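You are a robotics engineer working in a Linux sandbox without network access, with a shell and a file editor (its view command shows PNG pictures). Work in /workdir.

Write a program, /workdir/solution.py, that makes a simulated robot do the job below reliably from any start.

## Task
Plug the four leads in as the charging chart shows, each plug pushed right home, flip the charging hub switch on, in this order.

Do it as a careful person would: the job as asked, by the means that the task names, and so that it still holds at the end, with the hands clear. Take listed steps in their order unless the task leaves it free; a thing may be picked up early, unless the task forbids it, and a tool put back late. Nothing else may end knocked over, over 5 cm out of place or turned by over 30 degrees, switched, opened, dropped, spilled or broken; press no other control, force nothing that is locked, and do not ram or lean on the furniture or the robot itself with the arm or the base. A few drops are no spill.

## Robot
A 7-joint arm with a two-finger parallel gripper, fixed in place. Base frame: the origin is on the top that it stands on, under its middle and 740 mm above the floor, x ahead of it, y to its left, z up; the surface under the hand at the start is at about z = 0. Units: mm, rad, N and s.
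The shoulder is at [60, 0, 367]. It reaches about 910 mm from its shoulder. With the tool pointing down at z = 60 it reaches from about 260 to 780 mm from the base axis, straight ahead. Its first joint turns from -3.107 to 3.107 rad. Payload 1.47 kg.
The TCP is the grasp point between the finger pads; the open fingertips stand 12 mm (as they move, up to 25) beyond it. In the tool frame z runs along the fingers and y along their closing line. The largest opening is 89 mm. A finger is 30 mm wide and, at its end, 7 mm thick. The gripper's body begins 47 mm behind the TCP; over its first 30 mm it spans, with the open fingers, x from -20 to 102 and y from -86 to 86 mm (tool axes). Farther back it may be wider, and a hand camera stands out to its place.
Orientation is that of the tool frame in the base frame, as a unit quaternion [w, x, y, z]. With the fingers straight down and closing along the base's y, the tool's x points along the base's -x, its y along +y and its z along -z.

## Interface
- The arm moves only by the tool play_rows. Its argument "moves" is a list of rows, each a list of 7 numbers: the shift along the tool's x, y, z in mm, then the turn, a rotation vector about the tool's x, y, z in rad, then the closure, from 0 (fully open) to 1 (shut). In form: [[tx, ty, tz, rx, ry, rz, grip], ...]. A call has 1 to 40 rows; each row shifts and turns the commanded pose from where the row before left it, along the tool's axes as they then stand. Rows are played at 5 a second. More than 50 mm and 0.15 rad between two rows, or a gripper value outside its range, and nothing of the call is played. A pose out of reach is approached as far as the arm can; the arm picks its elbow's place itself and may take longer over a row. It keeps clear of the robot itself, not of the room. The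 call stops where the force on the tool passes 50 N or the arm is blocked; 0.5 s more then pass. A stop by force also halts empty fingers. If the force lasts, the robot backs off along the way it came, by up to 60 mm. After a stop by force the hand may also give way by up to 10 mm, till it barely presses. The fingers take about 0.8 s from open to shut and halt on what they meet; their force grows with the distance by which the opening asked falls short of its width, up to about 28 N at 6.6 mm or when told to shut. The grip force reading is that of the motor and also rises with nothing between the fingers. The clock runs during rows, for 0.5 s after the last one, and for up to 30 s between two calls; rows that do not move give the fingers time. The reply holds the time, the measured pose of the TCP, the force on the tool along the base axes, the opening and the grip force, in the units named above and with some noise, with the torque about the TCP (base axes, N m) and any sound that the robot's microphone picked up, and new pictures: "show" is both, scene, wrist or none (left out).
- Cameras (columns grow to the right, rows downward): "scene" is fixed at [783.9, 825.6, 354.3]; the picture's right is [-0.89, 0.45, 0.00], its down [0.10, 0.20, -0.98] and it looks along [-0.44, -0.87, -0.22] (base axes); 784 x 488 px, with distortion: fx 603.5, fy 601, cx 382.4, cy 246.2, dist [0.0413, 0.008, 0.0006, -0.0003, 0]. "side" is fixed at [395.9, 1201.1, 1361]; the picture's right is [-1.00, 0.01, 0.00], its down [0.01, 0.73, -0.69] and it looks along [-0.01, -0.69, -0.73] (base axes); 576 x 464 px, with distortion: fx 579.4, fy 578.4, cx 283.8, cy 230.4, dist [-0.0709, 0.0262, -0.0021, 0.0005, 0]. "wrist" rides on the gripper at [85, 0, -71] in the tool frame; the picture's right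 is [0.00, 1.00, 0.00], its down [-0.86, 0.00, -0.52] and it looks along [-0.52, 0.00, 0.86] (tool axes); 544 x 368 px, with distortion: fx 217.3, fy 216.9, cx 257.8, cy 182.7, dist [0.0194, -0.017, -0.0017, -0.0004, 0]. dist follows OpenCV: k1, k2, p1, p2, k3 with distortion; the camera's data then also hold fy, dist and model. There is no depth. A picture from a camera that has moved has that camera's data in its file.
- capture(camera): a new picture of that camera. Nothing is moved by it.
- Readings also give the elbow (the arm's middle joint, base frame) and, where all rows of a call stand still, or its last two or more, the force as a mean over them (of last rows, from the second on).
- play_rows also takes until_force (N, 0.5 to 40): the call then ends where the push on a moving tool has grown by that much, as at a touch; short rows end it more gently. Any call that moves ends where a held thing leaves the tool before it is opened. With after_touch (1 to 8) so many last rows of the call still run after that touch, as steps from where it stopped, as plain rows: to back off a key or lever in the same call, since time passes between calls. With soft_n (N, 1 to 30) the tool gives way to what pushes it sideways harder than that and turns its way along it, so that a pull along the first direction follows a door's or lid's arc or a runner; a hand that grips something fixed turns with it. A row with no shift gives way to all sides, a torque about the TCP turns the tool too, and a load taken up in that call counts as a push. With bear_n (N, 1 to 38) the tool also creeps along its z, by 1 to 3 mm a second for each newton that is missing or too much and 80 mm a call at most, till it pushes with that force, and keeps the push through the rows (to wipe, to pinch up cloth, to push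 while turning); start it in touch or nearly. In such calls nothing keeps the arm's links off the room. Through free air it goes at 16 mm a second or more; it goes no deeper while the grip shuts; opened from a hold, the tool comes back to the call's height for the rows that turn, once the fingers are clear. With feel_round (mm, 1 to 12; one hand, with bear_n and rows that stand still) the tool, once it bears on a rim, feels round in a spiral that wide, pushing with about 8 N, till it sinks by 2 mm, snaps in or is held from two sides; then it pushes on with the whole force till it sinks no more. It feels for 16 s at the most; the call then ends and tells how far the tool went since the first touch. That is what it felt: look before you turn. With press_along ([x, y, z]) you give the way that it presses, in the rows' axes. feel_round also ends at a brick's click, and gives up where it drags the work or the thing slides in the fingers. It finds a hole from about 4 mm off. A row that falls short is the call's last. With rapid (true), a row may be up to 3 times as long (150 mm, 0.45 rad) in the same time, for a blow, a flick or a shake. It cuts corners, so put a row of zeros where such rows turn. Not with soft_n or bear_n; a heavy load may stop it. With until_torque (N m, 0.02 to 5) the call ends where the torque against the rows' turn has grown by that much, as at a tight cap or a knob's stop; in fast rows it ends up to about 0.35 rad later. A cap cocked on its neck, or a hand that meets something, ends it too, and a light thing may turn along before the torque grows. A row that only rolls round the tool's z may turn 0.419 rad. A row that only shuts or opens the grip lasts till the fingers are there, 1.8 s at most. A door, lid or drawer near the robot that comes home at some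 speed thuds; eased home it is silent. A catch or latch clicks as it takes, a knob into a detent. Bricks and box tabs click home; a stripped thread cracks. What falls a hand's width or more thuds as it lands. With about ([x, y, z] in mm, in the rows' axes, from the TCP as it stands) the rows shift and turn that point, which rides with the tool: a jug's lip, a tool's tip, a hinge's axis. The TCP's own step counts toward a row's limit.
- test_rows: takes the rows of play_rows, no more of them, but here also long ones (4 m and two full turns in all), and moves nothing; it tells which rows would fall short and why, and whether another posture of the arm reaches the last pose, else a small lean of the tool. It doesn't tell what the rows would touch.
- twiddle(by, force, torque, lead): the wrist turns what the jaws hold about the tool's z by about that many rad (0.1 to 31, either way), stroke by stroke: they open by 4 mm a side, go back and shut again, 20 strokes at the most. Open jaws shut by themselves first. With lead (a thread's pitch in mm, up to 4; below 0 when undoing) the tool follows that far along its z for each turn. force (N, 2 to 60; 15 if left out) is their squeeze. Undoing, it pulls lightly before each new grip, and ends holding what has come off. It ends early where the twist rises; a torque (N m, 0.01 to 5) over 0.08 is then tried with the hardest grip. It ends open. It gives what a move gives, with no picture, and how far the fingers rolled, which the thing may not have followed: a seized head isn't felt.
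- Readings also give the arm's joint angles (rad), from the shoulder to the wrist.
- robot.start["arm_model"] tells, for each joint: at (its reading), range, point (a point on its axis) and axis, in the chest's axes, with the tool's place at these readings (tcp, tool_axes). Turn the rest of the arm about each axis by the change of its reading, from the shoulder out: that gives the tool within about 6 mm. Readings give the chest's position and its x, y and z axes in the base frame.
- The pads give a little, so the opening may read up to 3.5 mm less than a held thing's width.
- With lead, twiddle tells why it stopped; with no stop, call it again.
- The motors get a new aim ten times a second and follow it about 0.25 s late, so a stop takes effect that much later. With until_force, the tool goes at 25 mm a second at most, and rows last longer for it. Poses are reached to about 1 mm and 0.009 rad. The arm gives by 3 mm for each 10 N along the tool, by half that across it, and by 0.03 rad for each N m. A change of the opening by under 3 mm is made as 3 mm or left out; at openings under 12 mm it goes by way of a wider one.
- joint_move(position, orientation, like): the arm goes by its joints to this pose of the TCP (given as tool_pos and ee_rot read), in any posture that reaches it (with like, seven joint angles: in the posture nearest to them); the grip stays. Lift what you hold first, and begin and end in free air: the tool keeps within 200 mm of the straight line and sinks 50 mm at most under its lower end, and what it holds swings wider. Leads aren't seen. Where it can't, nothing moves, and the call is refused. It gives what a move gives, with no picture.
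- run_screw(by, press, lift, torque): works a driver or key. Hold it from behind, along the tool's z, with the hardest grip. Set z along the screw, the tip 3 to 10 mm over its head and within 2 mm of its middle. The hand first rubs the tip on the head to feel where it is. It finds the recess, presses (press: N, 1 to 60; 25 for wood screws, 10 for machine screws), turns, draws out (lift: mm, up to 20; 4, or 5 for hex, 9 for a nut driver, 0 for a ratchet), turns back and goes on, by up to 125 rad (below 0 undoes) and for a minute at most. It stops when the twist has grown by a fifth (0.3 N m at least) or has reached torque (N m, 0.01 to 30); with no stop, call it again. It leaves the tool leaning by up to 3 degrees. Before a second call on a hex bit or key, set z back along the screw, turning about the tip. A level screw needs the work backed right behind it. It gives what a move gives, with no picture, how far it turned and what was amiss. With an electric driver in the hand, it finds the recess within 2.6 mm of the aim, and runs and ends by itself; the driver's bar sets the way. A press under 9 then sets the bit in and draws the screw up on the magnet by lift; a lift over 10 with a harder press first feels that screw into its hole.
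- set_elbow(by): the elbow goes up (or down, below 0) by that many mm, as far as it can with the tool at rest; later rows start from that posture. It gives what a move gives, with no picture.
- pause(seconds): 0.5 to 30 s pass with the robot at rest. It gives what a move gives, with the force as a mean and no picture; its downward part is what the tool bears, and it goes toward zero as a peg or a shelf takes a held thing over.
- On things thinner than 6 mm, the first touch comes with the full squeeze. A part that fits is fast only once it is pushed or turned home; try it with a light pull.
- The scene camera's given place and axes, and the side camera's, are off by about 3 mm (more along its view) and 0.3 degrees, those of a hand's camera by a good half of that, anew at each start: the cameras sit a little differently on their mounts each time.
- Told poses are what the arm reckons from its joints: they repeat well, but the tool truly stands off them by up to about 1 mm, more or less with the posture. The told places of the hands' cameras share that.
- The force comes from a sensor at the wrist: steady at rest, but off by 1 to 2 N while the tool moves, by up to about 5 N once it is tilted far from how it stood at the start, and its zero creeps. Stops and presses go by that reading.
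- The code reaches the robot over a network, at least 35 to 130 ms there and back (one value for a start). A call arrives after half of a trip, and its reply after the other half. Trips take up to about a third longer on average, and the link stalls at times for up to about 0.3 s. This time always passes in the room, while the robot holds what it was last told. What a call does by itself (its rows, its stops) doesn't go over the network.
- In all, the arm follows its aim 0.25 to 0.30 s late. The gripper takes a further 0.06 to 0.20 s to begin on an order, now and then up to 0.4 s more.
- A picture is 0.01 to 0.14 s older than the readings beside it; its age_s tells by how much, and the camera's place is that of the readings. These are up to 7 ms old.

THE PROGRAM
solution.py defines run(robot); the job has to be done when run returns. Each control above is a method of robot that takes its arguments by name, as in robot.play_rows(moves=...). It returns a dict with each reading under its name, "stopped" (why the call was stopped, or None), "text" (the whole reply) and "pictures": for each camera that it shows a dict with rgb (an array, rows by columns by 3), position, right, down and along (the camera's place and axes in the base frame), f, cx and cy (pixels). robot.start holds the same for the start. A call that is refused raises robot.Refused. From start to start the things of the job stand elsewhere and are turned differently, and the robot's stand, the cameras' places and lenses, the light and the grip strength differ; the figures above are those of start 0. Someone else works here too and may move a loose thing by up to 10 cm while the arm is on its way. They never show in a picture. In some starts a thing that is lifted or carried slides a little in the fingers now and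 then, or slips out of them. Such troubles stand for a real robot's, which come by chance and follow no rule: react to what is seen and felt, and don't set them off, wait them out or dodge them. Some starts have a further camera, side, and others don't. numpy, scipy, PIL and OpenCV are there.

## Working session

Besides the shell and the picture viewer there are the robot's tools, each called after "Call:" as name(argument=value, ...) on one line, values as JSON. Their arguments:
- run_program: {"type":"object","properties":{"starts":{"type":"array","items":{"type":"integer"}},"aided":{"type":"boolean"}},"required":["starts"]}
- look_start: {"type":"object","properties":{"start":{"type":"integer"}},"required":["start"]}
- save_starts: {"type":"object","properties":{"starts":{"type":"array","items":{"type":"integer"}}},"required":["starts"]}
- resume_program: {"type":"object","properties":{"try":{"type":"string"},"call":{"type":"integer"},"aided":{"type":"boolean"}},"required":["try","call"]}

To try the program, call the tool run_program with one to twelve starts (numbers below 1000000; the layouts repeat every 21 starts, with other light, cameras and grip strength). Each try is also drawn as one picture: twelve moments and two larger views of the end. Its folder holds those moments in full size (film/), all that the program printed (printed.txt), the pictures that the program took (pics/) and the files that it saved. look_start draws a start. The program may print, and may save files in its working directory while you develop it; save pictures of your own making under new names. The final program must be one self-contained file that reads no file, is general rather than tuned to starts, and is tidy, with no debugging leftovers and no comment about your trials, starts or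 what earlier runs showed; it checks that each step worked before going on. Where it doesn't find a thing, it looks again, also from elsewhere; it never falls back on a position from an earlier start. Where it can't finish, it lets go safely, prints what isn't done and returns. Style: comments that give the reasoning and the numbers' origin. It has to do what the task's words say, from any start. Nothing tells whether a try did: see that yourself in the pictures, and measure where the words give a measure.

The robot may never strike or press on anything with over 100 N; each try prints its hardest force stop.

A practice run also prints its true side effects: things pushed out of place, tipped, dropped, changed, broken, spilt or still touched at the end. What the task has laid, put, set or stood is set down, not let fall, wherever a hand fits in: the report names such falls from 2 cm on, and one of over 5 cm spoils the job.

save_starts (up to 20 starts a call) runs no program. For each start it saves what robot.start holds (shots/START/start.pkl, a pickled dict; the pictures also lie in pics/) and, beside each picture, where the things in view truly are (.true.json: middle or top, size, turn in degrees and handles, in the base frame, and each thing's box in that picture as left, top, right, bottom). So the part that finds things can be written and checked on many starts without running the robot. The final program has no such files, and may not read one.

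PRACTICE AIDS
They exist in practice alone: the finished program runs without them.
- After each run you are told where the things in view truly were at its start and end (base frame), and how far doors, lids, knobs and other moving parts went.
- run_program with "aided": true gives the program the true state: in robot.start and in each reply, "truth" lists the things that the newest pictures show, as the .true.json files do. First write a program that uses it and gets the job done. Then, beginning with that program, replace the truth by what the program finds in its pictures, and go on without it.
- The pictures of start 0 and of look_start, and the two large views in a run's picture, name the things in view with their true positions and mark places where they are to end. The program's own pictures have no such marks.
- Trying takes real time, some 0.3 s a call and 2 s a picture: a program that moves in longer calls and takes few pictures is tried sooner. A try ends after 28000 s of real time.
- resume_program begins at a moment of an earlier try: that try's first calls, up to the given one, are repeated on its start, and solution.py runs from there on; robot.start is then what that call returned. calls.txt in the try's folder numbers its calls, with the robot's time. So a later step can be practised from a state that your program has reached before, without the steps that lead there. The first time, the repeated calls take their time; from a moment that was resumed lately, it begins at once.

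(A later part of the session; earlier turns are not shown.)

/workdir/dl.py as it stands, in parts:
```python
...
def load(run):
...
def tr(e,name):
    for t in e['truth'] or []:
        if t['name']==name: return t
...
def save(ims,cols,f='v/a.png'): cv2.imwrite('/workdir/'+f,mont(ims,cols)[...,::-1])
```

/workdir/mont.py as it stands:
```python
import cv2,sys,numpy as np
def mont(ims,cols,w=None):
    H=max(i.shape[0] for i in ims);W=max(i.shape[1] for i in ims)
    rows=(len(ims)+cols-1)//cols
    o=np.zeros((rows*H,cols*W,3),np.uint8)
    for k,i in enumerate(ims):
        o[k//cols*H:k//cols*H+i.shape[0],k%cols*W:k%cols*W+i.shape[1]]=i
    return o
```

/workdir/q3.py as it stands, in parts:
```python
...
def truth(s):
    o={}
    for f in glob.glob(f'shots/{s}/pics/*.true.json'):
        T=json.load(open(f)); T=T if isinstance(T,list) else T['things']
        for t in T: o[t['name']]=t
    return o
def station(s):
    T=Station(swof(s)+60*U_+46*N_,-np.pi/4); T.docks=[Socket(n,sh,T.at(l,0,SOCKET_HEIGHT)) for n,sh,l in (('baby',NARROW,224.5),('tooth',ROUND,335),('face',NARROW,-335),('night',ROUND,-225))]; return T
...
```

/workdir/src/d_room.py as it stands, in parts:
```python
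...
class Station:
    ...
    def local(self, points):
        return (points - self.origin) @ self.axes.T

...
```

```bash
cd /workdir; cat dev_rec.py dev_job.py; cat sum.sh seg.sh; cat ed.py; cat sh2.py; cat q3.py q2.py x2.py
```

```text
# ======== development only ========
import pickle
class Rec:
    def __init__(s,robot):
        s._r=robot; s.start=robot.start; s.Refused=robot.Refused; s.log=[]; s.tag=''; s.last=robot.start; s.truth={}; s.n=0; s.k=0; s.extra=None
        s._t(robot.start)
    def _t(s,rep):
        for t in rep.get('truth') or []: s.truth[t['name']]=t
    def __getattr__(s,name):
        f=getattr(s._r,name)
        def g(**k):
            s.n+=1
            rep=f(**k); s._t(rep)
            if 'tool_pos' in rep: s.last=rep
            if name=='capture':
                pic=dict(rep['pictures'][k['camera']]); pic['rgb']=cv2.imencode('.png',np.asarray(pic['rgb']),[cv2.IMWRITE_PNG_COMPRESSION,1])[1]
                e=dict(tag=s.tag,n=s.n,cam=k['camera'],pic=pic,p=s.last['tool_pos'],q=s.last['ee_rot'],gap=s.last['finger_gap'],truth=rep.get('truth'),t=s.last['time_s'],extra=s.extra); s.k+=1
                with open('log.pkl','ab') as fh: pickle.dump(e,fh)
            return rep
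        return g
U_=np.array([.70711,.70711,0]);N_=np.array([-.70711,.70711,0])
NAMES=['orange','teal','red','purple']
COL=[.85*np.exp(1j*np.radians(25)),.67*np.exp(1j*np.radians(-173.6)),1.05*np.exp(1j*np.radians(-.6)),.51*np.exp(1j*np.radians(-107))]
def tplug(t):
    sh={'wide':WIDE,'narrow':NARROW,'round':ROUND}[t['name'].split()[1]]; yaw=np.radians(t['yaw']+90)
    return Plug(NAMES.index(t['name'].split()[0]),sh,np.array(t['centre'],float)+{'wide':15.5,'narrow':17,'round':15}[sh.name]*heading(yaw),yaw)
class Dev(Job):
    def log(s,*w):
        r=s.arm.robot; o=[]
        for x in w:
            if isinstance(x,Plug):
                t=r.truth.get(f'{NAMES[x.colour]} {x.shape.name} plug'); 
                x=f"<{NAMES[x.colour]} {x.shape.name} {s.station.local(x.middle)[:2].round()} yaw {np.degrees(wrap(x.yaw)):.0f} mis {x.misfit:.2f}"+(f" | err {((x.place-tplug(t).place)@x.axes).round(1)} tilt {t['tilt']} z {t['foot_top_z']}>" if t else '>')
            elif isinstance(x,np.ndarray): x=str(x.astype(float).round(2 if np.abs(np.nan_to_num(x)).max()<4 else 1).tolist()).replace(",","")
            elif isinstance(x,float): x=round(float(x),2)
            elif isinstance(x,str) and x.startswith('stopped'): x='STOP '+x[15:40]
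            o.append(str(x))
        with open('dev.txt','a') as f: f.write(f"{r.n:4d} {r.last['time_s']:6.1f} "+' '.join(o)+'\n')
    def look(s,tag=''):
        r=s.arm.robot; r.tag=tag; r.extra=dict(shift=s.arm.camera_shift,held=(lambda h:h and (h.colour,h.shape.name,h.place,h.axes))(getattr(s,'held',None)))
        v=Job.look(s,tag); s.log('pic',r.k-1,tag)
        if tag in('lifted','ready'):
            h=s.held; t=r.truth.get(f'{NAMES[h.colour]} {h.shape.name} plug')
            if t: A=s.arm.axes@h.axes; s.log('true',(np.array(t['centre'])-h.front(s.arm))@A+[{'wide':15.5,'narrow':17,'round':15}[h.shape.name],0,0],90-t['tilt'])
        return v
MAXTRIES=22
def run(robot):
    r=Rec(robot); j=Dev(r); a=j.arm; ok=None; np.random.seed(1)
    try:
        j.learn_station(); st=j.station
        if 'charging hub switch' in r.truth:
            sw=np.array(r.truth['charging hub switch']['centre'],float); sw[2]=0; T=Station(sw+60*U_+46*N_,-np.pi/4)
            j.log('station',np.degrees(st.yaw),*[T.local(s.place) for s in st.sockets[::3]+st.docks],[d.shape.name for d in st.docks])
        for s,n in zip(st.sockets,'port1 port2 port3 port4 baby tooth face night'.split()): s.name=n
        a.grip(27)
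        ok=j.plug_all() and j.switch_on(); j.look_at_row(0,120,390,-.3,'end')
        print(ok,[s.name for s in st.sockets if not s.home],sum(s.failures for s in st.sockets))
    except Exception:
        import traceback; j.log(traceback.format_exc()); print('CRASH')
#!/bin/sh
for d in runs/$1_*; do printf "%s: " ${d##*start}; grep -E " next |TROUBLE|lay out|finish|behind| try |Error|draw out" $d/dev.txt | awk '{ if ($3=="next") printf " %s", $4; else if ($3=="lay") printf "(L%d)",$6; else if ($3=="draw") printf "(d)"; else if ($3=="try") printf "."; else if ($3=="pic") printf "B"; else if ($3=="finish") printf ($5=="True"?"+":"-"); else {$1="";$2="";$3=""; printf "[%s]", substr($0,8,22)} }'; echo " | $(tail -1 $d/printed.txt | cut -c1-80) $(tail -1 $d/dev.txt | cut -c5-11)"; done
#!/bin/sh
# seg.sh RUN N : log of the N-th attempt, compact
awk -v n=$2 '$3=="next"{k++} k==n' runs/$1/dev.txt | cut -c1-4,12-190 | sed 's/  */ /g; s/STOP.*//; s/\[ /[/g' | grep -v " pic [0-9]* \(survey\)\| travel [0-9]\| next .*{" | sed "s/ tilt 90//; s/\.0\b//g" | awk '{ if ($2=="push") printf "%s%s%s%s ", $3,$4","$5","$6,$8,$9; else if ($2=="pic") printf "#%s ",$3; else {$1=""; printf "|%s ", $0}}'; echo
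def edit(p,*pairs):
    p='/workdir/'+p; s=open(p).read()
    for a,b in pairs:
        if isinstance(a,tuple):
            i=s.index(a[0]); k=s.index(a[1],i) if a[1] else len(s); s=s[:i]+b+s[k:]
        else:
            assert s.count(a)==1,(p,a,s.count(a)); s=s.replace(a,b)
    open(p,'w').write(s)
# usage: sh2.py RUN:idx[,idx] ... [xK] [c] -> montage (c = crop round the fingers)
from dl import *
k=1;crop=False;ims=[];cols=None
for a in sys.argv[1:]:
    if a[0]=='x': k=float(a[1:])
    elif a=='c': crop=True
    elif a[0]=='n': cols=int(a[1:])
for a in sys.argv[1:]:
    if ':' not in a: continue
    r,ii=a.split(':'); L=load(glob.glob(f'runs/{r.replace("_","_start")}')[0]); I=[]
    for t in ii.split(','): I+=[int(t)] if t.lstrip('-').isdigit() else [i for i,e in enumerate(L) if e['tag']==t]
    for i in I:
        im=L[i]['pic']['rgb']; im=im[150:310,198:318] if crop else im
        ims.append(lab(cv2.resize(im,None,fx=k,fy=k,interpolation=cv2.INTER_CUBIC),f"{r} {i} {L[i]['tag']}"))
save(ims,cols or max(1,int(1700/ims[0].shape[1])))
from p8 import *
def truth(s):
    o={}
    for f in glob.glob(f'shots/{s}/pics/*.true.json'):
        T=json.load(open(f)); T=T if isinstance(T,list) else T['things']
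        for t in T: o[t['name']]=t
    return o
def station(s):
    T=Station(swof(s)+60*U_+46*N_,-np.pi/4); T.docks=[Socket(n,sh,T.at(l,0,SOCKET_HEIGHT)) for n,sh,l in (('baby',NARROW,224.5),('tooth',ROUND,335),('face',NARROW,-335),('night',ROUND,-225))]; return T
if __name__=='__main__':
  for s in range(21):
    T=station(s); t=truth(s); o=[]
    for n in ('red narrow','red wide','teal round','teal wide','orange narrow','orange wide','purple round','purple wide'):
        if n+' plug' not in t: o.append('?'); continue
        p=tplug(t[n+' plug']); g=Grasp(p.at(-21),p.yaw,p.shape.width,3,0); c=T.clearance([g.raised(0),g.raised(30),g.raised(60)],g.opening); c2=max(T.clearance([h.raised(0),h.raised(30),h.raised(60)],h.opening) for h in [Grasp(p.at(-b),p.yaw+f,p.shape.width if b<35 else 4,3,0,0) for b in (8,15,21,32,60,80,100) for f in (0,np.pi)]); l=T.local(p.middle)
        o.append(f"{l[0]:.0f},{l[1]:.0f},{np.degrees(wrap(p.yaw-T.yaw)):.0f}"+(f"!{c:.0f}/{c2:.0f}" if c<3 else ''))
    print(s,*[x for x in o if "!" in x])
# offline: kinematic mock, travel plans for all layouts
from p8 import *
import time
class R:
    class Refused(Exception): pass
class MA(Arm):
    def __init__(s,d):
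        s.robot=R; s.kinematics=Kinematics(d); s.gap=89; s.stopped=None; s.set(np.array(d['joint angles'])); s.n=0
    def set(s,j): s.joints=j; s.place,s.axes,_=s.kinematics.forward(j); s.aim,s.aim_axes=s.place,s.axes
    def take_posture(s,p,a,j): s.set(j); s.n+=1
    def shift(s,by):
        K=s.kinematics; g=s.place+by; j0=s.joints
        s.set(least_squares(lambda j:np.r_[K.forward(j)[0]-g,200*turn_between(s.axes,K.forward(j)[1]),3*(j-j0)],j0).x); s.n+=10
    def look(s): return 1
for s in range(21):
    d=pickle.load(open(f'shots/{s}/start.pkl','rb')); T=Station(swof(s)+60*U_+46*N_,-np.pi/4)
    w=Worker.__new__(Worker); w.arm=MA(d); w.station=T; w.colours=[]; o=[]; t=time.time()
    for v in ((0,165,115,.5),(20,15,330,.55),(260,180,130,.5),(-260,170,130,.5),(0,120,390,-.3),(280,125,200,0),(-280,125,200,0),(0,125,200,0)):
        w.arm.n=0; r=w.look_at_row(*v); o.append(f"{w.arm.n if r else '-'}({w.arm.joints[3]:.1f})")
    print(s,T.local(np.zeros(3))[:2].round(),*o,round(time.time()-t,1))

def run(robot):
    r=Rec(robot); j=Dev(r); a=j.arm; j.look('x'); sw=np.array(r.truth['charging hub switch']['centre'],float); sw[2]=0; T=j.station=Station(sw+60*U_+46*N_,-np.pi/4)
    T.docks=[Socket(n,sh,T.at(l,0,SOCKET_HEIGHT)) for n,sh,l in (('baby',NARROW,224.5),('tooth',ROUND,335),('face',NARROW,-335),('night',ROUND,-225))]
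    a.grip(14)
    for lean in (.15,.05):
        j.travel(T.at(-100,110,80),tool_frame(T.yaw+1.3,lean)); ax=tool_frame(T.yaw,lean); P=lambda o,u=30:(T.at(-335,o,u)-18*ax[:,2],ax)
        j.log('lean',lean,a.reaches([P(45,55),P(40),P(25)]),a.joints)
        for o,u in ((45,55),(40,30),(36,30),(32,30),(45,30),(45,60)):
            ok=a.move([P(o,u)],until_force=4.5) if u>50 or o==40 else a.move([P(o,u)]); j.log(o,u,ok,T.axes@(a.place-P(o,u)[0]),turn_between(ax,a.axes),' '.join('%.2f'%x for x in a.joints),a.force)
        a.move([(T.at(-100,110,80),tool_frame(T.yaw+1.3,lean))]); j.log('back',' '.join('%.2f'%x for x in a.joints))
```

```bash
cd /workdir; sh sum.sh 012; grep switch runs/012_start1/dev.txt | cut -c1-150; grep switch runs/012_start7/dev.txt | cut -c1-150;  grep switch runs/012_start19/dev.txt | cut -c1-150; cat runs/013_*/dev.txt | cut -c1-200
```

```text
1:  face(L4) tooth.+ port2.+ face.+ port3(L17) port3.+ baby.+ port1.+ port4.+ night(L11)[nger landed on somethi] night(L11) night(L4)(d) night.+ | True [] 6   628.0
19:  tooth(L11) face(L14) baby.+ port1.+ face.B+ port3[of reach] port3[of reach] port3[of reach] port3(L17) night.+ port4.+ port3.+ tooth(L4) tooth.+ port2(L17)(d) port2.+ | True [] 8   716.8
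5:  tooth.+ port2.B+ baby(d).+ port1(L4)(d) port1.+ night.B+ port4.+ face(L4) face.B-[l variable 'view' wher] | CRASH 
7:  face(L14) tooth(L11) night.+ port4.B+ baby........+ port1.+ port3(L4)(d) face.+ port3.B-B+ tooth(L11)(d) tooth[plug has slipped] tooth(L11) tooth.+ port2(L4)(d) port2.B-B+ | True [] 7   827.4
 416  619.8 pic 63 switch0
 418  623.4 switch [0.5 1.4 -0.32] [-1.0 -0.3 -1.1] 
 419  624.2 switch [0.8 0.9 -0.02] [-1.4 0.3 1.1] heard: click
 421  625.5 pic 64 switch1
 635  820.4 pic 82 switch0
 637  823.1 switch [0.39 -0.51 -1.02] [0.0 -0.2 -0.3] heard: click
 639  825.2 pic 83 switch1
 483  710.4 pic 73 switch0
 485  713.3 switch [-0.24 -0.66 -1.52] [0.0 -0.1 -0.3] heard: click
 487  714.5 pic 74 switch1
   1    0.0 pic 0 x
   2    2.1 travel 0 2
   5    8.6 lean 0.15 False [-1.05 0.7 1.21 2.71 -1.59 0.58 -2.09]
   6   17.8 45 55 False [37.9 9.9 1.2] [-0.04 0.0 -0.21] -1.27 0.08 0.77 2.98 -2.19 0.07 -0.89 [0.2 -0.1 -0.2]
   7   18.6 40 30 False [38.0 15.1 26.1] [-0.04 0.0 -0.21] -1.27 0.08 0.77 2.98 -2.18 0.07 -0.89 [-0.1 0.0 -0.2]
   8   19.4 36 30 False [38.0 19.0 26.2] [-0.04 0.0 -0.21] -1.27 0.08 0.77 2.98 -2.18 0.07 -0.89 [0.2 0.0 -0.2]
   9   20.1 32 30 False [38.0 23.0 26.2] [-0.04 0.0 -0.21] -1.27 0.08 0.77 2.98 -2.18 0.07 -0.89 [0.0 0.2 -0.2]
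  10   20.9 45 30 False [38.0 10.0 26.2] [-0.04 0.0 -0.21] -1.27 0.08 0.77 2.98 -2.18 0.07 -0.89 [0.0 -0.1 -0.3]
  11   21.7 45 60 False [38.0 10.0 -3.8] [-0.04 0.0 -0.21] -1.27 0.08 0.77 2.98 -2.18 0.07 -0.89 [0.1 -0.1 -0.3]
  12   24.3 back -0.73 0.39 0.92 2.72 -1.41 0.26 -2.14
  12   24.3 travel 0 1
  14   25.5 lean 0.05 False [-1.01 0.71 1.23 2.67 -1.39 0.65 -2.23]
  15   36.0 45 55 False [11.0 4.1 0.3] [-0.01 0.0 -0.06] -1.13 0.04 0.38 3.06 -1.65 0.01 -1.51 [-0.1 0.1 -0.1]
  16   36.8 40 30 False [11.5 9.5 25.1] [-0.01 0.0 -0.06] -1.12 0.04 0.38 3.06 -1.65 0.01 -1.51 [0.1 0.1 0.1]
  17   37.5 36 30 False [11.5 13.5 25.1] [-0.01 0.0 -0.06] -1.12 0.04 0.38 3.06 -1.65 0.01 -1.51 [0.0 0.2 0.1]
  18   38.4 32 30 True [0.5 -0.69 0.62] [-0.0 -0.0 -0.0] -1.18 0.26 0.40 2.90 -2.06 0.11 -1.09 [-0.1 0.0 -0.1]
  19   39.2 45 30 False [-0.1 -7.0 0.4] [0.0 -0.0 -0.0] -1.19 0.26 0.41 2.91 -2.09 0.12 -1.06 [0.1 -0.1 -0.2]
  20   40.0 45 60 False [-0.1 -7.3 -27.7] [0.0 -0.0 -0.0] -1.18 0.24 0.41 2.92 -2.07 0.11 -1.07 [0.0 0.0 -0.2]
  21   42.6 back -0.72 0.39 0.97 2.70 -1.08 0.35 -2.40
   1    0.0 pic 0 x
   2    2.1 travel 0 2
   5    6.6 lean 0.15 True [-0.74 0.72 1.16 2.59 -1.52 0.62 -1.94]
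   6   17.6 45 55 True [-0.06 0.92 -0.7] [-0.0 -0.0 0.0] -0.68 0.00 0.43 3.05 -2.06 0.09 -0.54 [0.0 0.0 0.0]
   7   19.2 40 30 True [-0.35 0.41 0.2] [-0.0 -0.0 0.0] -0.69 0.20 0.46 2.97 -2.27 0.22 -0.33 [0.2 0.1 0.2]
   8   20.0 36 30 True [-0.06 0.3 -0.1] [-0.0 -0.0 0.0] -0.69 0.21 0.44 2.96 -2.27 0.21 -0.34 [-0.1 0.1 0.2]
   9   20.9 32 30 True [-0.21 0.63 -0.2] [-0.0 -0.0 0.0] -0.69 0.21 0.43 2.95 -2.27 0.21 -0.36 [0.2 0.2 -0.1]
  10   21.7 45 30 True [-0.7 0.14 -0.4] [-0.0 -0.0 0.0] -0.68 0.20 0.47 2.98 -2.27 0.23 -0.30 [0.0 0.2 0.2]
  11   23.5 45 60 True [0.36 0.07 -0.8] [0.0 0.01 0.0] -0.67 -0.05 0.40 3.08 -1.91 0.06 -0.72 [0.1 0.2 0.0]
  12   26.5 back -0.37 0.41 0.81 2.62 -1.27 0.29 -2.04
  12   26.5 travel 0 1
  14   27.8 lean 0.05 True [-0.7 0.74 1.17 2.55 -1.33 0.68 -2.08]
  15   38.8 45 55 True [-1.2 -0.68 0.32] [-0.0 0.0 -0.01] -0.91 0.00 0.50 3.10 -1.65 0.02 -1.12 [0.0 0.0 0.0]
  16   40.4 40 30 True [-0.7 -0.14 0.02] [-0.0 0.0 0.0] -0.89 0.25 0.49 2.95 -2.09 0.15 -0.67 [0.1 0.2 0.2]
  17   41.3 36 30 True [-0.84 0.19 -0.08] [-0.0 0.0 0.0] -0.88 0.25 0.48 2.95 -2.08 0.15 -0.69 [-0.1 0.1 0.0]
  18   42.1 32 30 True [-0.56 0.23 -0.08] [-0.0 0.0 0.0] -0.88 0.25 0.46 2.94 -2.06 0.14 -0.72 [-0.1 0.0 0.0]
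  19   42.9 45 30 True [0.15 -0.33 -0.18] [0.0 -0.0 0.0] -0.88 0.25 0.51 2.96 -2.10 0.16 -0.64 [0.2 0.1 0.0]
  20   45.6 45 60 True [0.22 0.02 0.42] [0.0 -0.0 0.0] 0.76 0.16 -0.93 2.88 -2.47 -0.16 -0.04 [0.0 -0.2 -0.1]
  21   48.5 back 1.02 0.57 -0.50 2.15 -2.58 -0.50 -0.42
```

```bash
cd /workdir; cat dl.py p8.py q5.py; python3 - <<'E'
from q3 import *
for s in range(21):
    T=station(s); print(s,T.local(np.zeros(3))[:2].round(), [ (d.name, np.linalg.norm(d.place[:2]).round()) for d in T.docks], T.docks[2].place.round())
print(truth(0)['charging hub switch'])
E
```

```text
import pickle,glob,sys,cv2,numpy as np
from mont import mont
src=''.join(open(f).read() for f in sorted(glob.glob('/workdir/src/*.py')))
exec(compile(src,'core','exec'),globals())
U_=np.array([.70711,.70711,0]);N_=np.array([-.70711,.70711,0])
def load(run):
    L=[]
    with open(f'{run}/log.pkl','rb') as fh:
        while True:
            try: e=pickle.load(fh)
            except EOFError: break
            if 'pic' in e: e['pic']['rgb']=cv2.imdecode(e['pic']['rgb'],1)
            L.append(e)
    return L
def pose(e):
    w,x,y,z=e['q']; return np.array(e['p'],float),Rotation.from_quat([x,y,z,w]).as_matrix()
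def mkview(e,shift=np.zeros(3)):
    class R:
        def capture(s,camera): return {'pictures':{'wrist':e['pic']}}
    a=Arm.__new__(Arm); a.robot=R(); a.place,a.axes=pose(e); a.gap=e['gap']; a.camera_shift=shift; a.white=None
    return a.look()
def tr(e,name):
    for t in e['truth'] or []:
        if t['name']==name: return t
def lab(im,t):
    im=np.ascontiguousarray(np.clip(im,0,255).astype(np.uint8)); cv2.putText(im,str(t),(3,14),0,.5,(255,255,0),1); return im
def save(ims,cols,f='v/a.png'): cv2.imwrite('/workdir/'+f,mont(ims,cols)[...,::-1])
from p1 import *
import json
np.set_printoptions(suppress=True,linewidth=170,precision=1)
def startview(s):
    d=pickle.load(open(f'shots/{s}/start.pkl','rb')); e=dict(pic=d['pictures']['wrist'],p=d['tool_pos'],q=d['ee_rot'],gap=d['finger_gap'])
    class A: pass
    a=A(); a.place,a.axes=pose(e); a.gap=e['gap']; sh=camera_shift(View(e['pic']),a); return mkview(e,sh),sh
def swof(s):
    for f in glob.glob(f'shots/{s}/pics/*.true.json'):
        T=json.load(open(f)); T=T if isinstance(T,list) else T['things']
        for t in T:
            if 'switch' in t['name']: return np.r_[t['centre'][:2],0]
if __name__=='__main__':
  o=[]
  for s in range(40):
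    v,sh=startview(s); st=spot_hub(v); T=Station(swof(s)+60*U_+46*N_,-np.pi/4)
    o.append('-' if st is None else f"{np.linalg.norm(st.origin-T.origin):.0f}/{np.degrees(wrap(st.yaw-T.yaw)):.0f}")
  print(*o); ims=[]
  for s in (4,5,11,13,14,1,6,19):
    _,sh=startview(s); V={e['tag']:mkview(e,sh) for e in load(f'runs/006_start{s}')}; T=Station(swof(s)+60*U_+46*N_,-np.pi/4); w=table_colour(V['s0'])
    f=lambda st:None if st is None else np.r_[T.local(st.origin),np.degrees(wrap(st.yaw-T.yaw))]
    st=spot_hub(V['over']); m=measure_hub(V['h1'],st or T); rows=read_chart(V['chart'],w)
    print(s,f(st),f(m),f(measure_hub(V['h3'],T)),rows and [(round(np.degrees(np.angle(c))),round(float(abs(c)),2)) for c,_ in rows])
    for v in V.values(): paint(v,w,COL)
    for k in ('dL','dL2','dR','dR2'):
        if k in V: print('    ',k,*[f"{d.shape.name[0]}{T.local(d.place)}{np.array([likeness(n,d.label) for _,n in rows or []])*10}" for d in spot_docks(V[k],m or T)])
from q3 import *
np.set_printoptions(precision=2)
rng=np.random.default_rng(0)
for s,lean in ((5,.15),(5,.05),(20,.15)):
    T=station(s); K=Kinematics(pickle.load(open(f'shots/{s}/start.pkl','rb'))); print(s,lean)
    ax=tool_frame(T.yaw,lean); p=T.at(-335,31,30)-18*ax[:,2]
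    for sw in (-1.2,-.8,-.4,0,.4,.7,1.05,1.4,1.8):
        j=K.solve(p,ax,sw)
        if j is not None: print('  ',sw,j,K.forward(j)[2][3].round(),T.local(K.forward(j)[2][3]).round(),T.local(K.forward(j)[2][5]).round())
0 [-400.  352.] [('baby', np.float64(717.0)), ('tooth', np.float64(815.0)), ('face', np.float64(358.0)), ('night', np.float64(393.0))] [ 295. -203.   30.]
1 [-400.  402.] [('baby', np.float64(743.0)), ('tooth', np.float64(838.0)), ('face', np.float64(407.0)), ('night', np.float64(438.0))] [ 330. -238.   30.]
2 [-450.  352.] [('baby', np.float64(761.0)), ('tooth', np.float64(860.0)), ('face', np.float64(370.0)), ('night', np.float64(418.0))] [ 330. -168.   30.]
3 [-400.  352.] [('baby', np.float64(717.0)), ('tooth', np.float64(815.0)), ('face', np.float64(358.0)), ('night', np.float64(393.0))] [ 295. -203.   30.]
4 [-500.  302.] [('baby', np.float64(785.0)), ('tooth', np.float64(888.0)), ('face', np.float64(344.0)), ('night', np.float64(408.0))] [330. -97.  30.]
5 [-501.  202.] [('baby', np.float64(753.0)), ('tooth', np.float64(860.0)), ('face', np.float64(261.0)), ('night', np.float64(342.0))] [260. -26.  30.]
6 [-450.  402.] [('baby', np.float64(786.0)), ('tooth', np.float64(882.0)), ('face', np.float64(419.0)), ('night', np.float64(461.0))] [ 366. -203.   30.]
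7 [-400.  402.] [('baby', np.float64(743.0)), ('tooth', np.float64(838.0)), ('face', np.float64(407.0)), ('night', np.float64(438.0))] [ 330. -238.   30.]
8 [-450.  402.] [('baby', np.float64(786.0)), ('tooth', np.float64(882.0)), ('face', np.float64(419.0)), ('night', np.float64(461.0))] [ 366. -203.   30.]
9 [-450.  302.] [('baby', np.float64(739.0)), ('tooth', np.float64(841.0)), ('face', np.float64(323.0)), ('night', np.float64(377.0))] [ 295. -132.   30.]
10 [-450.  352.] [('baby', np.float64(761.0)), ('tooth', np.float64(860.0)), ('face', np.float64(370.0)), ('night', np.float64(418.0))] [ 330. -168.   30.]
11 [-400.  303.] [('baby', np.float64(694.0)), ('tooth', np.float64(795.0)), ('face', np.float64(310.0)), ('night', np.float64(350.0))] [ 260. -168.   30.]
12 [-500.  252.] [('baby', np.float64(767.0)), ('tooth', np.float64(872.0)), ('face', np.float64(301.0)), ('night', np.float64(373.0))] [295. -62.  30.]
13 [-400.  402.] [('baby', np.float64(743.0)), ('tooth', np.float64(838.0)), ('face', np.float64(407.0)), ('night', np.float64(438.0))] [ 330. -238.   30.]
14 [-350.  402.] [('baby', np.float64(701.0)), ('tooth', np.float64(794.0)), ('face', np.float64(403.0)), ('night', np.float64(421.0))] [ 295. -274.   30.]
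15 [-400.  352.] [('baby', np.float64(717.0)), ('tooth', np.float64(815.0)), ('face', np.float64(358.0)), ('night', np.float64(393.0))] [ 295. -203.   30.]
16 [-400.  352.] [('baby', np.float64(717.0)), ('tooth', np.float64(815.0)), ('face', np.float64(358.0)), ('night', np.float64(393.0))] [ 295. -203.   30.]
17 [-400.  352.] [('baby', np.float64(717.0)), ('tooth', np.float64(815.0)), ('face', np.float64(358.0)), ('night', np.float64(393.0))] [ 295. -203.   30.]
18 [-400.  352.] [('baby', np.float64(717.0)), ('tooth', np.float64(815.0)), ('face', np.float64(358.0)), ('night', np.float64(393.0))] [ 295. -203.   30.]
19 [-400.  303.] [('baby', np.float64(694.0)), ('tooth', np.float64(795.0)), ('face', np.float64(310.0)), ('night', np.float64(350.0))] [ 260. -168.   30.]
20 [-450.  252.] [('baby', np.float64(720.0)), ('tooth', np.float64(825.0)), ('face', np.float64(277.0)), ('night', np.float64(338.0))] [260. -97.  30.]
{'name': 'charging hub switch', 'centre': [522.0, -41.0, 56.0], 'handles': [[516.0, -36.0, 60.0]], 'moves': 'turns', 'axis': [-0.71, -0.71, 0.0], 'pivot': [522.0, -41.0, 55.0], 'now': -0.0, 'shut_open': [0.0, 20.0], 'box': [270, 304, 290, 312]}
```

```bash
cd /workdir; ls runs/012_start5 runs/012_start5/film runs/013_start20 runs/013_start20/film shots/5/pics shots/20/pics | head -90; tail -42 runs/012_start5/dev.txt | cut -c1-150
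```

```text
runs/012_start5:
calls.txt
dev.txt
film
film.png
log.pkl
pics
printed.txt
solution.py

runs/012_start5/film:
00_0s.png
01_25s.png
02_54s.png
03_77s.png
04_104s.png
05_130s.png
06_154s.png
07_205s.png
08_257s.png
09_325s.png
10_403s.png
11_490s.png

runs/013_start20:
calls.txt
dev.txt
film
film.png
log.pkl
pics
printed.txt
solution.py

runs/013_start20/film:
00_0s.png
01_7s.png
02_7s.png
03_18s.png
04_18s.png
05_24s.png
06_24s.png
07_36s.png
08_36s.png
09_43s.png
10_43s.png
11_43s.png

shots/20/pics:
000_scene.json
000_scene.png
000_scene.true.json
000_side.json
000_side.png
000_side.true.json
000_wrist.json
000_wrist.png
000_wrist.true.json

shots/5/pics:
000_scene.json
000_scene.png
000_scene.true.json
000_side.json
000_side.png
000_side.true.json
000_wrist.json
000_wrist.png
000_wrist.true.json
 351  456.6   push 49.7 [0.71 0.0 -0.3] 14.0 
 352  457.4   push 49.7 [0.71 3.25 0.5] 14.0 
 353  458.2   push 49.5 [-0.1 6.6 0.6] 14.0 
 354  459.0   push 49.2 [1.8 10.3 0.4] 14.0 
 355  459.8   push 49.0 [0.6 12.2 0.1] 14.0 
 356  460.7   push 48.9 [0.4 14.6 -0.3] 14.0 
 357  461.5   push 47.3 [0.8 16.0 -0.2] 14.0 
 358  462.3   push 46.1 [0.2 17.3 -0.1] 14.0 
 359  463.1   push 39.9 [1.6 12.9 -0.2] 14.0 
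 361  465.0 finish face False
 364  470.2 travel 0 0
 365  472.1 travel 110 0
 366  474.5 travel 110 0
 366  474.5 travel 0 0
 367  477.0 travel 110 0
 368  478.8 travel 110 4
 369  478.8 refused [178.5 41.1 729.7] [-1.83 0.4 2.93 0.98 -0.34 2.71 -1.54] [2.46 0.65 -2.79 1.98 -2.99 -1.64 0.42]
 370  478.8 travel 0 0
 371  481.9 travel 110 0
 372  483.8 travel 110 0
 372  483.8 travel 0 3
 373  483.8 refused [192.4 55.8 733.4] [-1.83 0.4 2.92 0.97 -0.35 2.64 -1.54] [2.42 0.65 -2.77 1.97 -2.98 -1.64 0.4]
 374  483.8 travel 0 3
 375  483.8 refused [189.1 52.5 735.7] [-1.7 0.34 2.84 0.88 -0.38 2.74 -1.52] [2.42 0.65 -2.77 1.97 -2.98 -1.64 0.4]
 376  483.8 travel 0 3
 377  483.8 refused [204.9 71.8 742.7] [-1.78 0.37 2.91 0.92 -0.36 2.59 -1.53] [2.42 0.65 -2.77 1.97 -2.98 -1.64 0.4]
 378  483.8 travel 0 3
 379  483.8 refused [201.3 68.2 743.4] [-1.65 0.31 2.82 0.82 -0.4 2.69 -1.52] [2.42 0.65 -2.77 1.97 -2.98 -1.64 0.4]
 380  483.8 travel 0 3
 381  483.8 refused [197.9 64.8 745.7] [-1.42 0.23 2.64 0.69 -0.45 2.81 -1.53] [2.42 0.65 -2.77 1.97 -2.98 -1.64 0.4]
 382  483.8 Traceback (most recent call last):
  File "solution.py", line 1557, in run
    ok=j.plug_all() and j.switch_on(); j.look_at_row(0,120,390,-.3,'end')
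       ~~~~~~~~~~^^
  File "solution.py", line 1468, in plug_all
    self.check(short[:1])
    ~~~~~~~~~~^^^^^^^^^^^
  File "solution.py", line 1426, in check
    for socket in group if view else ():
                           ^^^^
UnboundLocalError: cannot access local variable 'view' where it is not associated with a value
```

View /workdir/shots/20/pics/000_scene.png

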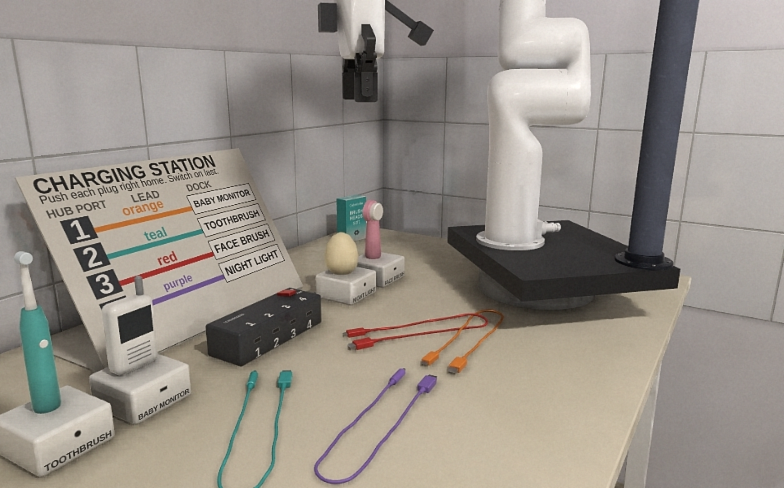

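```bash
cd /workdir; sed -n '/^ 3[2-5][0-9] /p' runs/012_start5/dev.txt | cut -c1-130 | tail -48 | head -40; sed -n '340,352p' runs/012_start5/calls.txt | cut -c1-260
```

```text
 322  414.7 touch [0.12 0.03 -0.8] [0.2 -0.2 0.5] STOP 6: the force on the tool 
 324  417.2 gap 14.0
 326  419.8 pic 46 lifted
 326  419.8 true [-0.34 0.47 0.05] 0
 326  419.8 slide [-1.0 -1.0] 14.0
 327  419.8 route -74.14 0.0 0
 329  434.5 pic 47 ready
 329  434.5 true [-0.8 0.32 -0.0] 0
 329  434.5 slide [-3.0 -3.0] 14.0
 329  434.5 seen [0.5 0.0 -1.25]
 331  436.2 try 0 0 30.77
 332  437.7   push 31.8 [0.49 1.06 -1.6] 14.0 
 333  438.6   push 31.0 [0.2 0.9 -13.0] 14.0 
 334  439.4   push 29.1 [0.7 3.5 -11.0] 14.0 
 335  440.2   push 28.3 [-2.1 9.0 13.2] 14.0 
 336  441.1   push 27.0 [-1.1 7.8 0.8] 14.0 
 337  441.9   push 25.4 [3.7 8.2 -12.9] 14.0 
 338  442.7   push 24.9 [2.3 11.7 -8.4] 14.0 
 339  443.5   push 24.7 [-0.9 16.8 9.6] 14.0 
 340  444.4   push 24.5 [-0.1 18.7 5.4] 14.0 
 341  445.4   push 24.1 [-0.5 21.4 2.4] 14.0 
 350  455.2 pic 48 behind
 351  456.6   push 49.7 [0.71 0.0 -0.3] 14.0 
 352  457.4   push 49.7 [0.71 3.25 0.5] 14.0 
 353  458.2   push 49.5 [-0.1 6.6 0.6] 14.0 
 354  459.0   push 49.2 [1.8 10.3 0.4] 14.0 
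 355  459.8   push 49.0 [0.6 12.2 0.1] 14.0 
 356  460.7   push 48.9 [0.4 14.6 -0.3] 14.0 
 357  461.5   push 47.3 [0.8 16.0 -0.2] 14.0 
 358  462.3   push 46.1 [0.2 17.3 -0.1] 14.0 
 359  463.1   push 39.9 [1.6 12.9 -0.2] 14.0 
340 445.4 s play_rows
341 446.4 s play_rows
342 446.5 s test_rows
343 449.2 s play_rows
344 450.9 s play_rows
345 451.7 s play_rows
346 452.7 s play_rows
347 453.6 s play_rows
348 455.2 s play_rows
349 455.3 s capture
350 456.6 s play_rows
351 457.4 s play_rows
352 458.2 s play_rows
```

```bash
cd /workdir; python3 - <<'E'
import cv2,numpy as np
a=[cv2.imread(f'runs/013_start20/film/{n}.png') for n in ('07_36s','09_43s')]+[cv2.imread('runs/012_start5/film/11_490s.png')]
print([x.shape for x in a])
cv2.imwrite('v/a.png',np.vstack([x for x in a[:1]]))
E
```

```text
[(400, 640, 3), (400, 640, 3), (400, 640, 3)]
```

View /workdir/v/a.png

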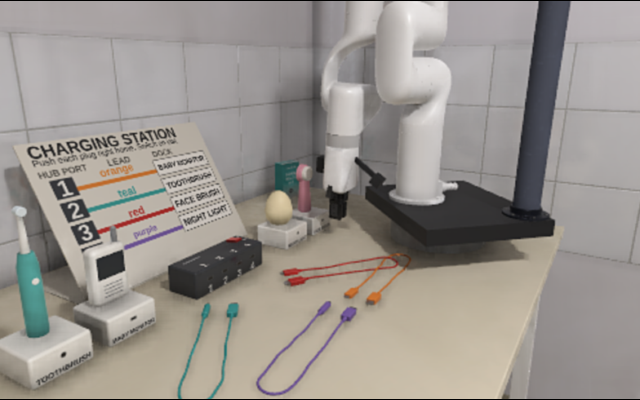

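```bash
cd /workdir; python3 sh2.py 012_5:47,48 012_5:behind c x3 n5; python3 - <<'E'
from dl import *
L=load('runs/012_start5')
for i in (47,48):
    e=L[i]; print(e['p'],e['gap'],tr(e,'red narrow plug'))
for i,e in enumerate(L):
    if e['tag']=='behind': print(i,e['gap'])
for r in ('012_start7','012_start19'):
  for i,e in enumerate(load('runs/'+r)):
    if e['tag']=='behind': print(r,i,e['gap'])
E
```

```text
[229.8, 2.7, 53.5] 14.0 {'name': 'red narrow plug', 'centre': [235.0, -2.0, 30.0], 'size': [14.0, 9.0, 46.0], 'yaw': -135.0, 'tilt': 90, 'foot_top_z': [25.0, 34.0]}
[224.0, 8.7, 48.5] 14.0 {'name': 'red narrow plug', 'centre': [245.0, -12.0, 28.0], 'size': [14.0, 9.0, 46.0], 'yaw': -135.0, 'tilt': 95, 'foot_top_z': [21.0, 35.0]}
15 6.0
34 7.2
48 14.0
012_start7 21 6.0
012_start7 45 6.0
012_start7 49 7.2
012_start7 76 6.0
012_start7 78 7.2
012_start19 29 6.7
```

View /workdir/v/a.png

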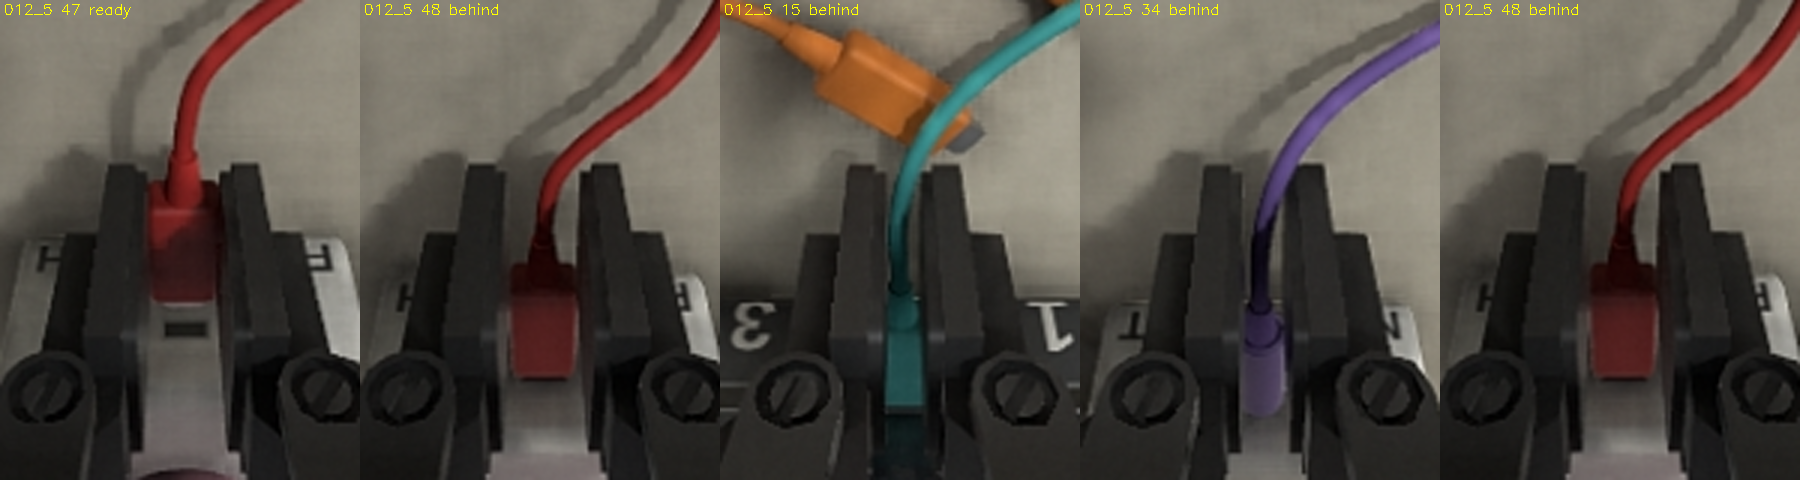

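```bash
cd /workdir; python3 q5.py; python3 - <<'E'
import pickle,numpy as np
d=pickle.load(open('/workdir/shots/5/start.pkl','rb')); print(np.array(d['arm_model']['range']).round(2).tolist()); print(np.array(d['arm_model']['point']).round(0).tolist())
E
```

```text
5 0.15
   -1.2 [-0.84 -1.1   2.1   3.1   2.09  0.93 -3.16] [-88. 234. 477.] [-398.  430.  477.] [-334.  146.  281.]
   -0.8 [-1.1  -0.79  2.1   3.05  2.06  0.6  -3.38] [ -3. 222. 555.] [-345.  361.  555.] [-317.  144.  281.]
   -0.4 [-1.54 -0.48  2.28  2.97  2.2   0.26 -3.77] [ 95. 167. 611.] [-316.  253.  611.] [-290.  131.  283.]
   0 [-3.32 -0.21  3.14  2.91 -2.4   0.13 -0.13] [169. -20. 643.] [-395.   68.  643.] [-345.   -4.  303.]
   0.4 [-1.54  0.42  1.09  3.03 -2.09  0.47 -0.77] [ 111. -140.  625.] [-521.   25.  625.] [-388.   17.  300.]
   0.7 [-1.81  0.68  1.2   3.07 -2.06  0.73 -0.97] [  61. -204.  584.] [-602.   15.  584.] [-398.   28.  298.]
   1.05 [-2.    0.97  1.18  3.11 -2.11  1.01 -1.16] [  -1. -250.  516.] [-678.   26.  516.] [-405.   40.  296.]
   1.4 [-2.16  1.24  1.09  3.14 -2.2   1.28 -1.33] [ -60. -263.  439.] [-729.   59.  439.] [-409.   52.  295.]
   1.8 [-2.35  1.5   0.91  3.18 -2.38  1.53 -1.53] [-118. -238.  356.] [-753.  118.  356.] [-411.   68.  292.]
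5 0.05
   -1.2 [-1.   -1.12  2.    3.07  1.97  1.04 -3.29] [-48. 256. 475.] [-354.  417.  475.] [-324.  119.  291.]
   -0.8 [-1.21 -0.78  2.    3.04  1.92  0.7  -3.44] [ 26. 224. 560.] [-324.  342.  560.] [-313.  117.  291.]
   -0.4 [-1.58 -0.45  2.19  2.99  1.94  0.34 -3.65] [104. 154. 618.] [-318.  238.  618.] [-298.  110.  291.]
   0 [-3.06 -0.21  3.14  3.21  0.12 -0.31 -2.39] [173.  10. 642.] [-372.   87.  642.] [-387.  100.  292.]
   0.4 [-1.57  0.43  1.03  3.   -1.92  0.4  -1.01] [ 105. -148.  622.] [-531.   24.  622.] [-399.    4.  297.]
   0.7 [-1.85  0.69  1.17  3.03 -1.91  0.67 -1.16] [  52. -207.  581.] [-611.   19.  581.] [-405.   14.  296.]
   1.05 [-2.03  0.99  1.19  3.07 -1.96  0.98 -1.3 ] [ -10. -251.  511.] [-685.   32.  511.] [-408.   24.  296.]
   1.4 [-2.19  1.28  1.14  3.09 -2.05  1.27 -1.43] [ -68. -262.  429.] [-734.   65.  429.] [-410.   34.  295.]
   1.8 [-2.37  1.58  0.99  3.13 -2.2   1.57 -1.6 ] [-120. -235.  335.] [-752.  121.  335.] [-411.   46.  294.]
20 0.15
   -1.2 [-1.33 -1.11  2.07  3.08  2.13  0.95 -3.66] [ 38. 277. 474.] [-227.  421.  474.] [-297.  136.  282.]
   -0.8 [-1.57 -0.79  2.06  3.03  2.11  0.63 -3.9 ] [106. 226. 555.] [-215.  337.  555.] [-283.  125.  284.]
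   -0.4 [-2.   -0.47  2.24  2.95  2.24  0.29 -4.29] [164. 131. 613.] [-242.  229.  613.] [-266.  101.  287.]
   0 [-6.81  0.24  6.28  2.84 -2.68  0.09 -0.2 ] [164. -60. 639.] [-376.   94.  639.] [-350.   -3.  303.]
   0.4 [-1.89  0.44  1.02  2.98 -2.16  0.42 -1.13] [  55. -155.  621.] [-521.  104.  621.] [-404.   39.  297.]
   0.7 [-2.19  0.69  1.15  3.03 -2.11  0.67 -1.37] [ -19. -193.  579.] [-600.  129.  579.] [-410.   56.  294.]
   1.05 [-2.4   0.99  1.15  3.08 -2.13  0.95 -1.58] [ -96. -209.  511.] [-666.  172.  511.] [-411.   71.  292.]
   1.4 [-2.57  1.26  1.08  3.11 -2.21  1.22 -1.76] [-156. -194.  433.] [-698.  225.  433.] [-410.   85.  290.]
   1.8 [-2.77  1.53  0.91  3.15 -2.37  1.47 -1.97] [-199. -146.  348.] [-694.  290.  348.] [-405.   99.  287.]
[[-3.05, 3.05], [-2.02, 2.06], [-3.05, 3.05], [-0.05, 3.16], [-3.05, 3.05], [-1.66, 3.11], [-3.05, 3.05]]
[[60.0, 0.0, 0.0], [60.0, 0.0, 0.0], [67.0, 6.0, 293.0], [105.0, 42.0, 291.0], [355.0, 277.0, 215.0], [355.0, 277.0, 215.0], [410.0, 329.0, 118.0]]
```

View /workdir/shots/20/pics/000_side.png

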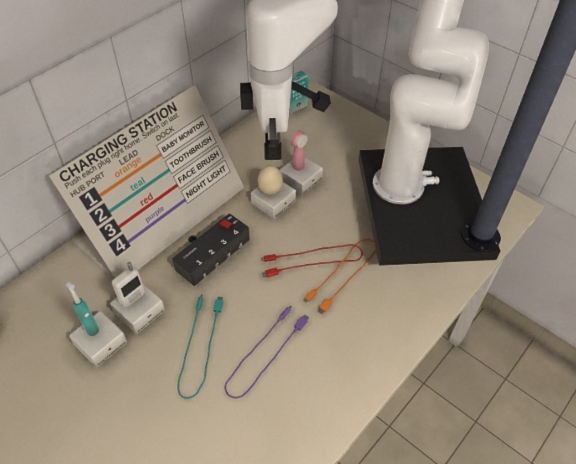

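```bash
cd /workdir; python3 - <<'E'
from q3 import *
for s in (20,5):
  T=station(s)
  for n,t in truth(s).items():
    if 'plug' in n or 'lead' in n: continue
    print(s,n,T.local(np.array(t['centre'],float)).round(),t.get('size'),t.get('yaw'),t.get('foot_top_z'))
import cv2
im=cv2.imread('shots/20/pics/000_scene.png')[180:310,310:420]
L=load('runs/012_start5'); 
ims=[cv2.resize(im[...,::-1],None,fx=4,fy=4,interpolation=cv2.INTER_CUBIC)]
for e in L:
    if e['tag']=='docks': ims.append(e['pic']['rgb'][::-1,::-1])
save([np.ascontiguousarray(i) for i in ims[:3]],3)
E
```

```text
20 charging hub switch [-60. -46.  56.] None None None
20 charging chart [   0. -231.  133.] [420.0, 193.0, 265.0] -135.0 [0.0, 265.0]
5 charging hub switch [-60. -46.  56.] None None None
5 charging chart [ 103. -217.  133.] [420.0, 193.0, 265.0] -136.0 [0.0, 265.0]
```

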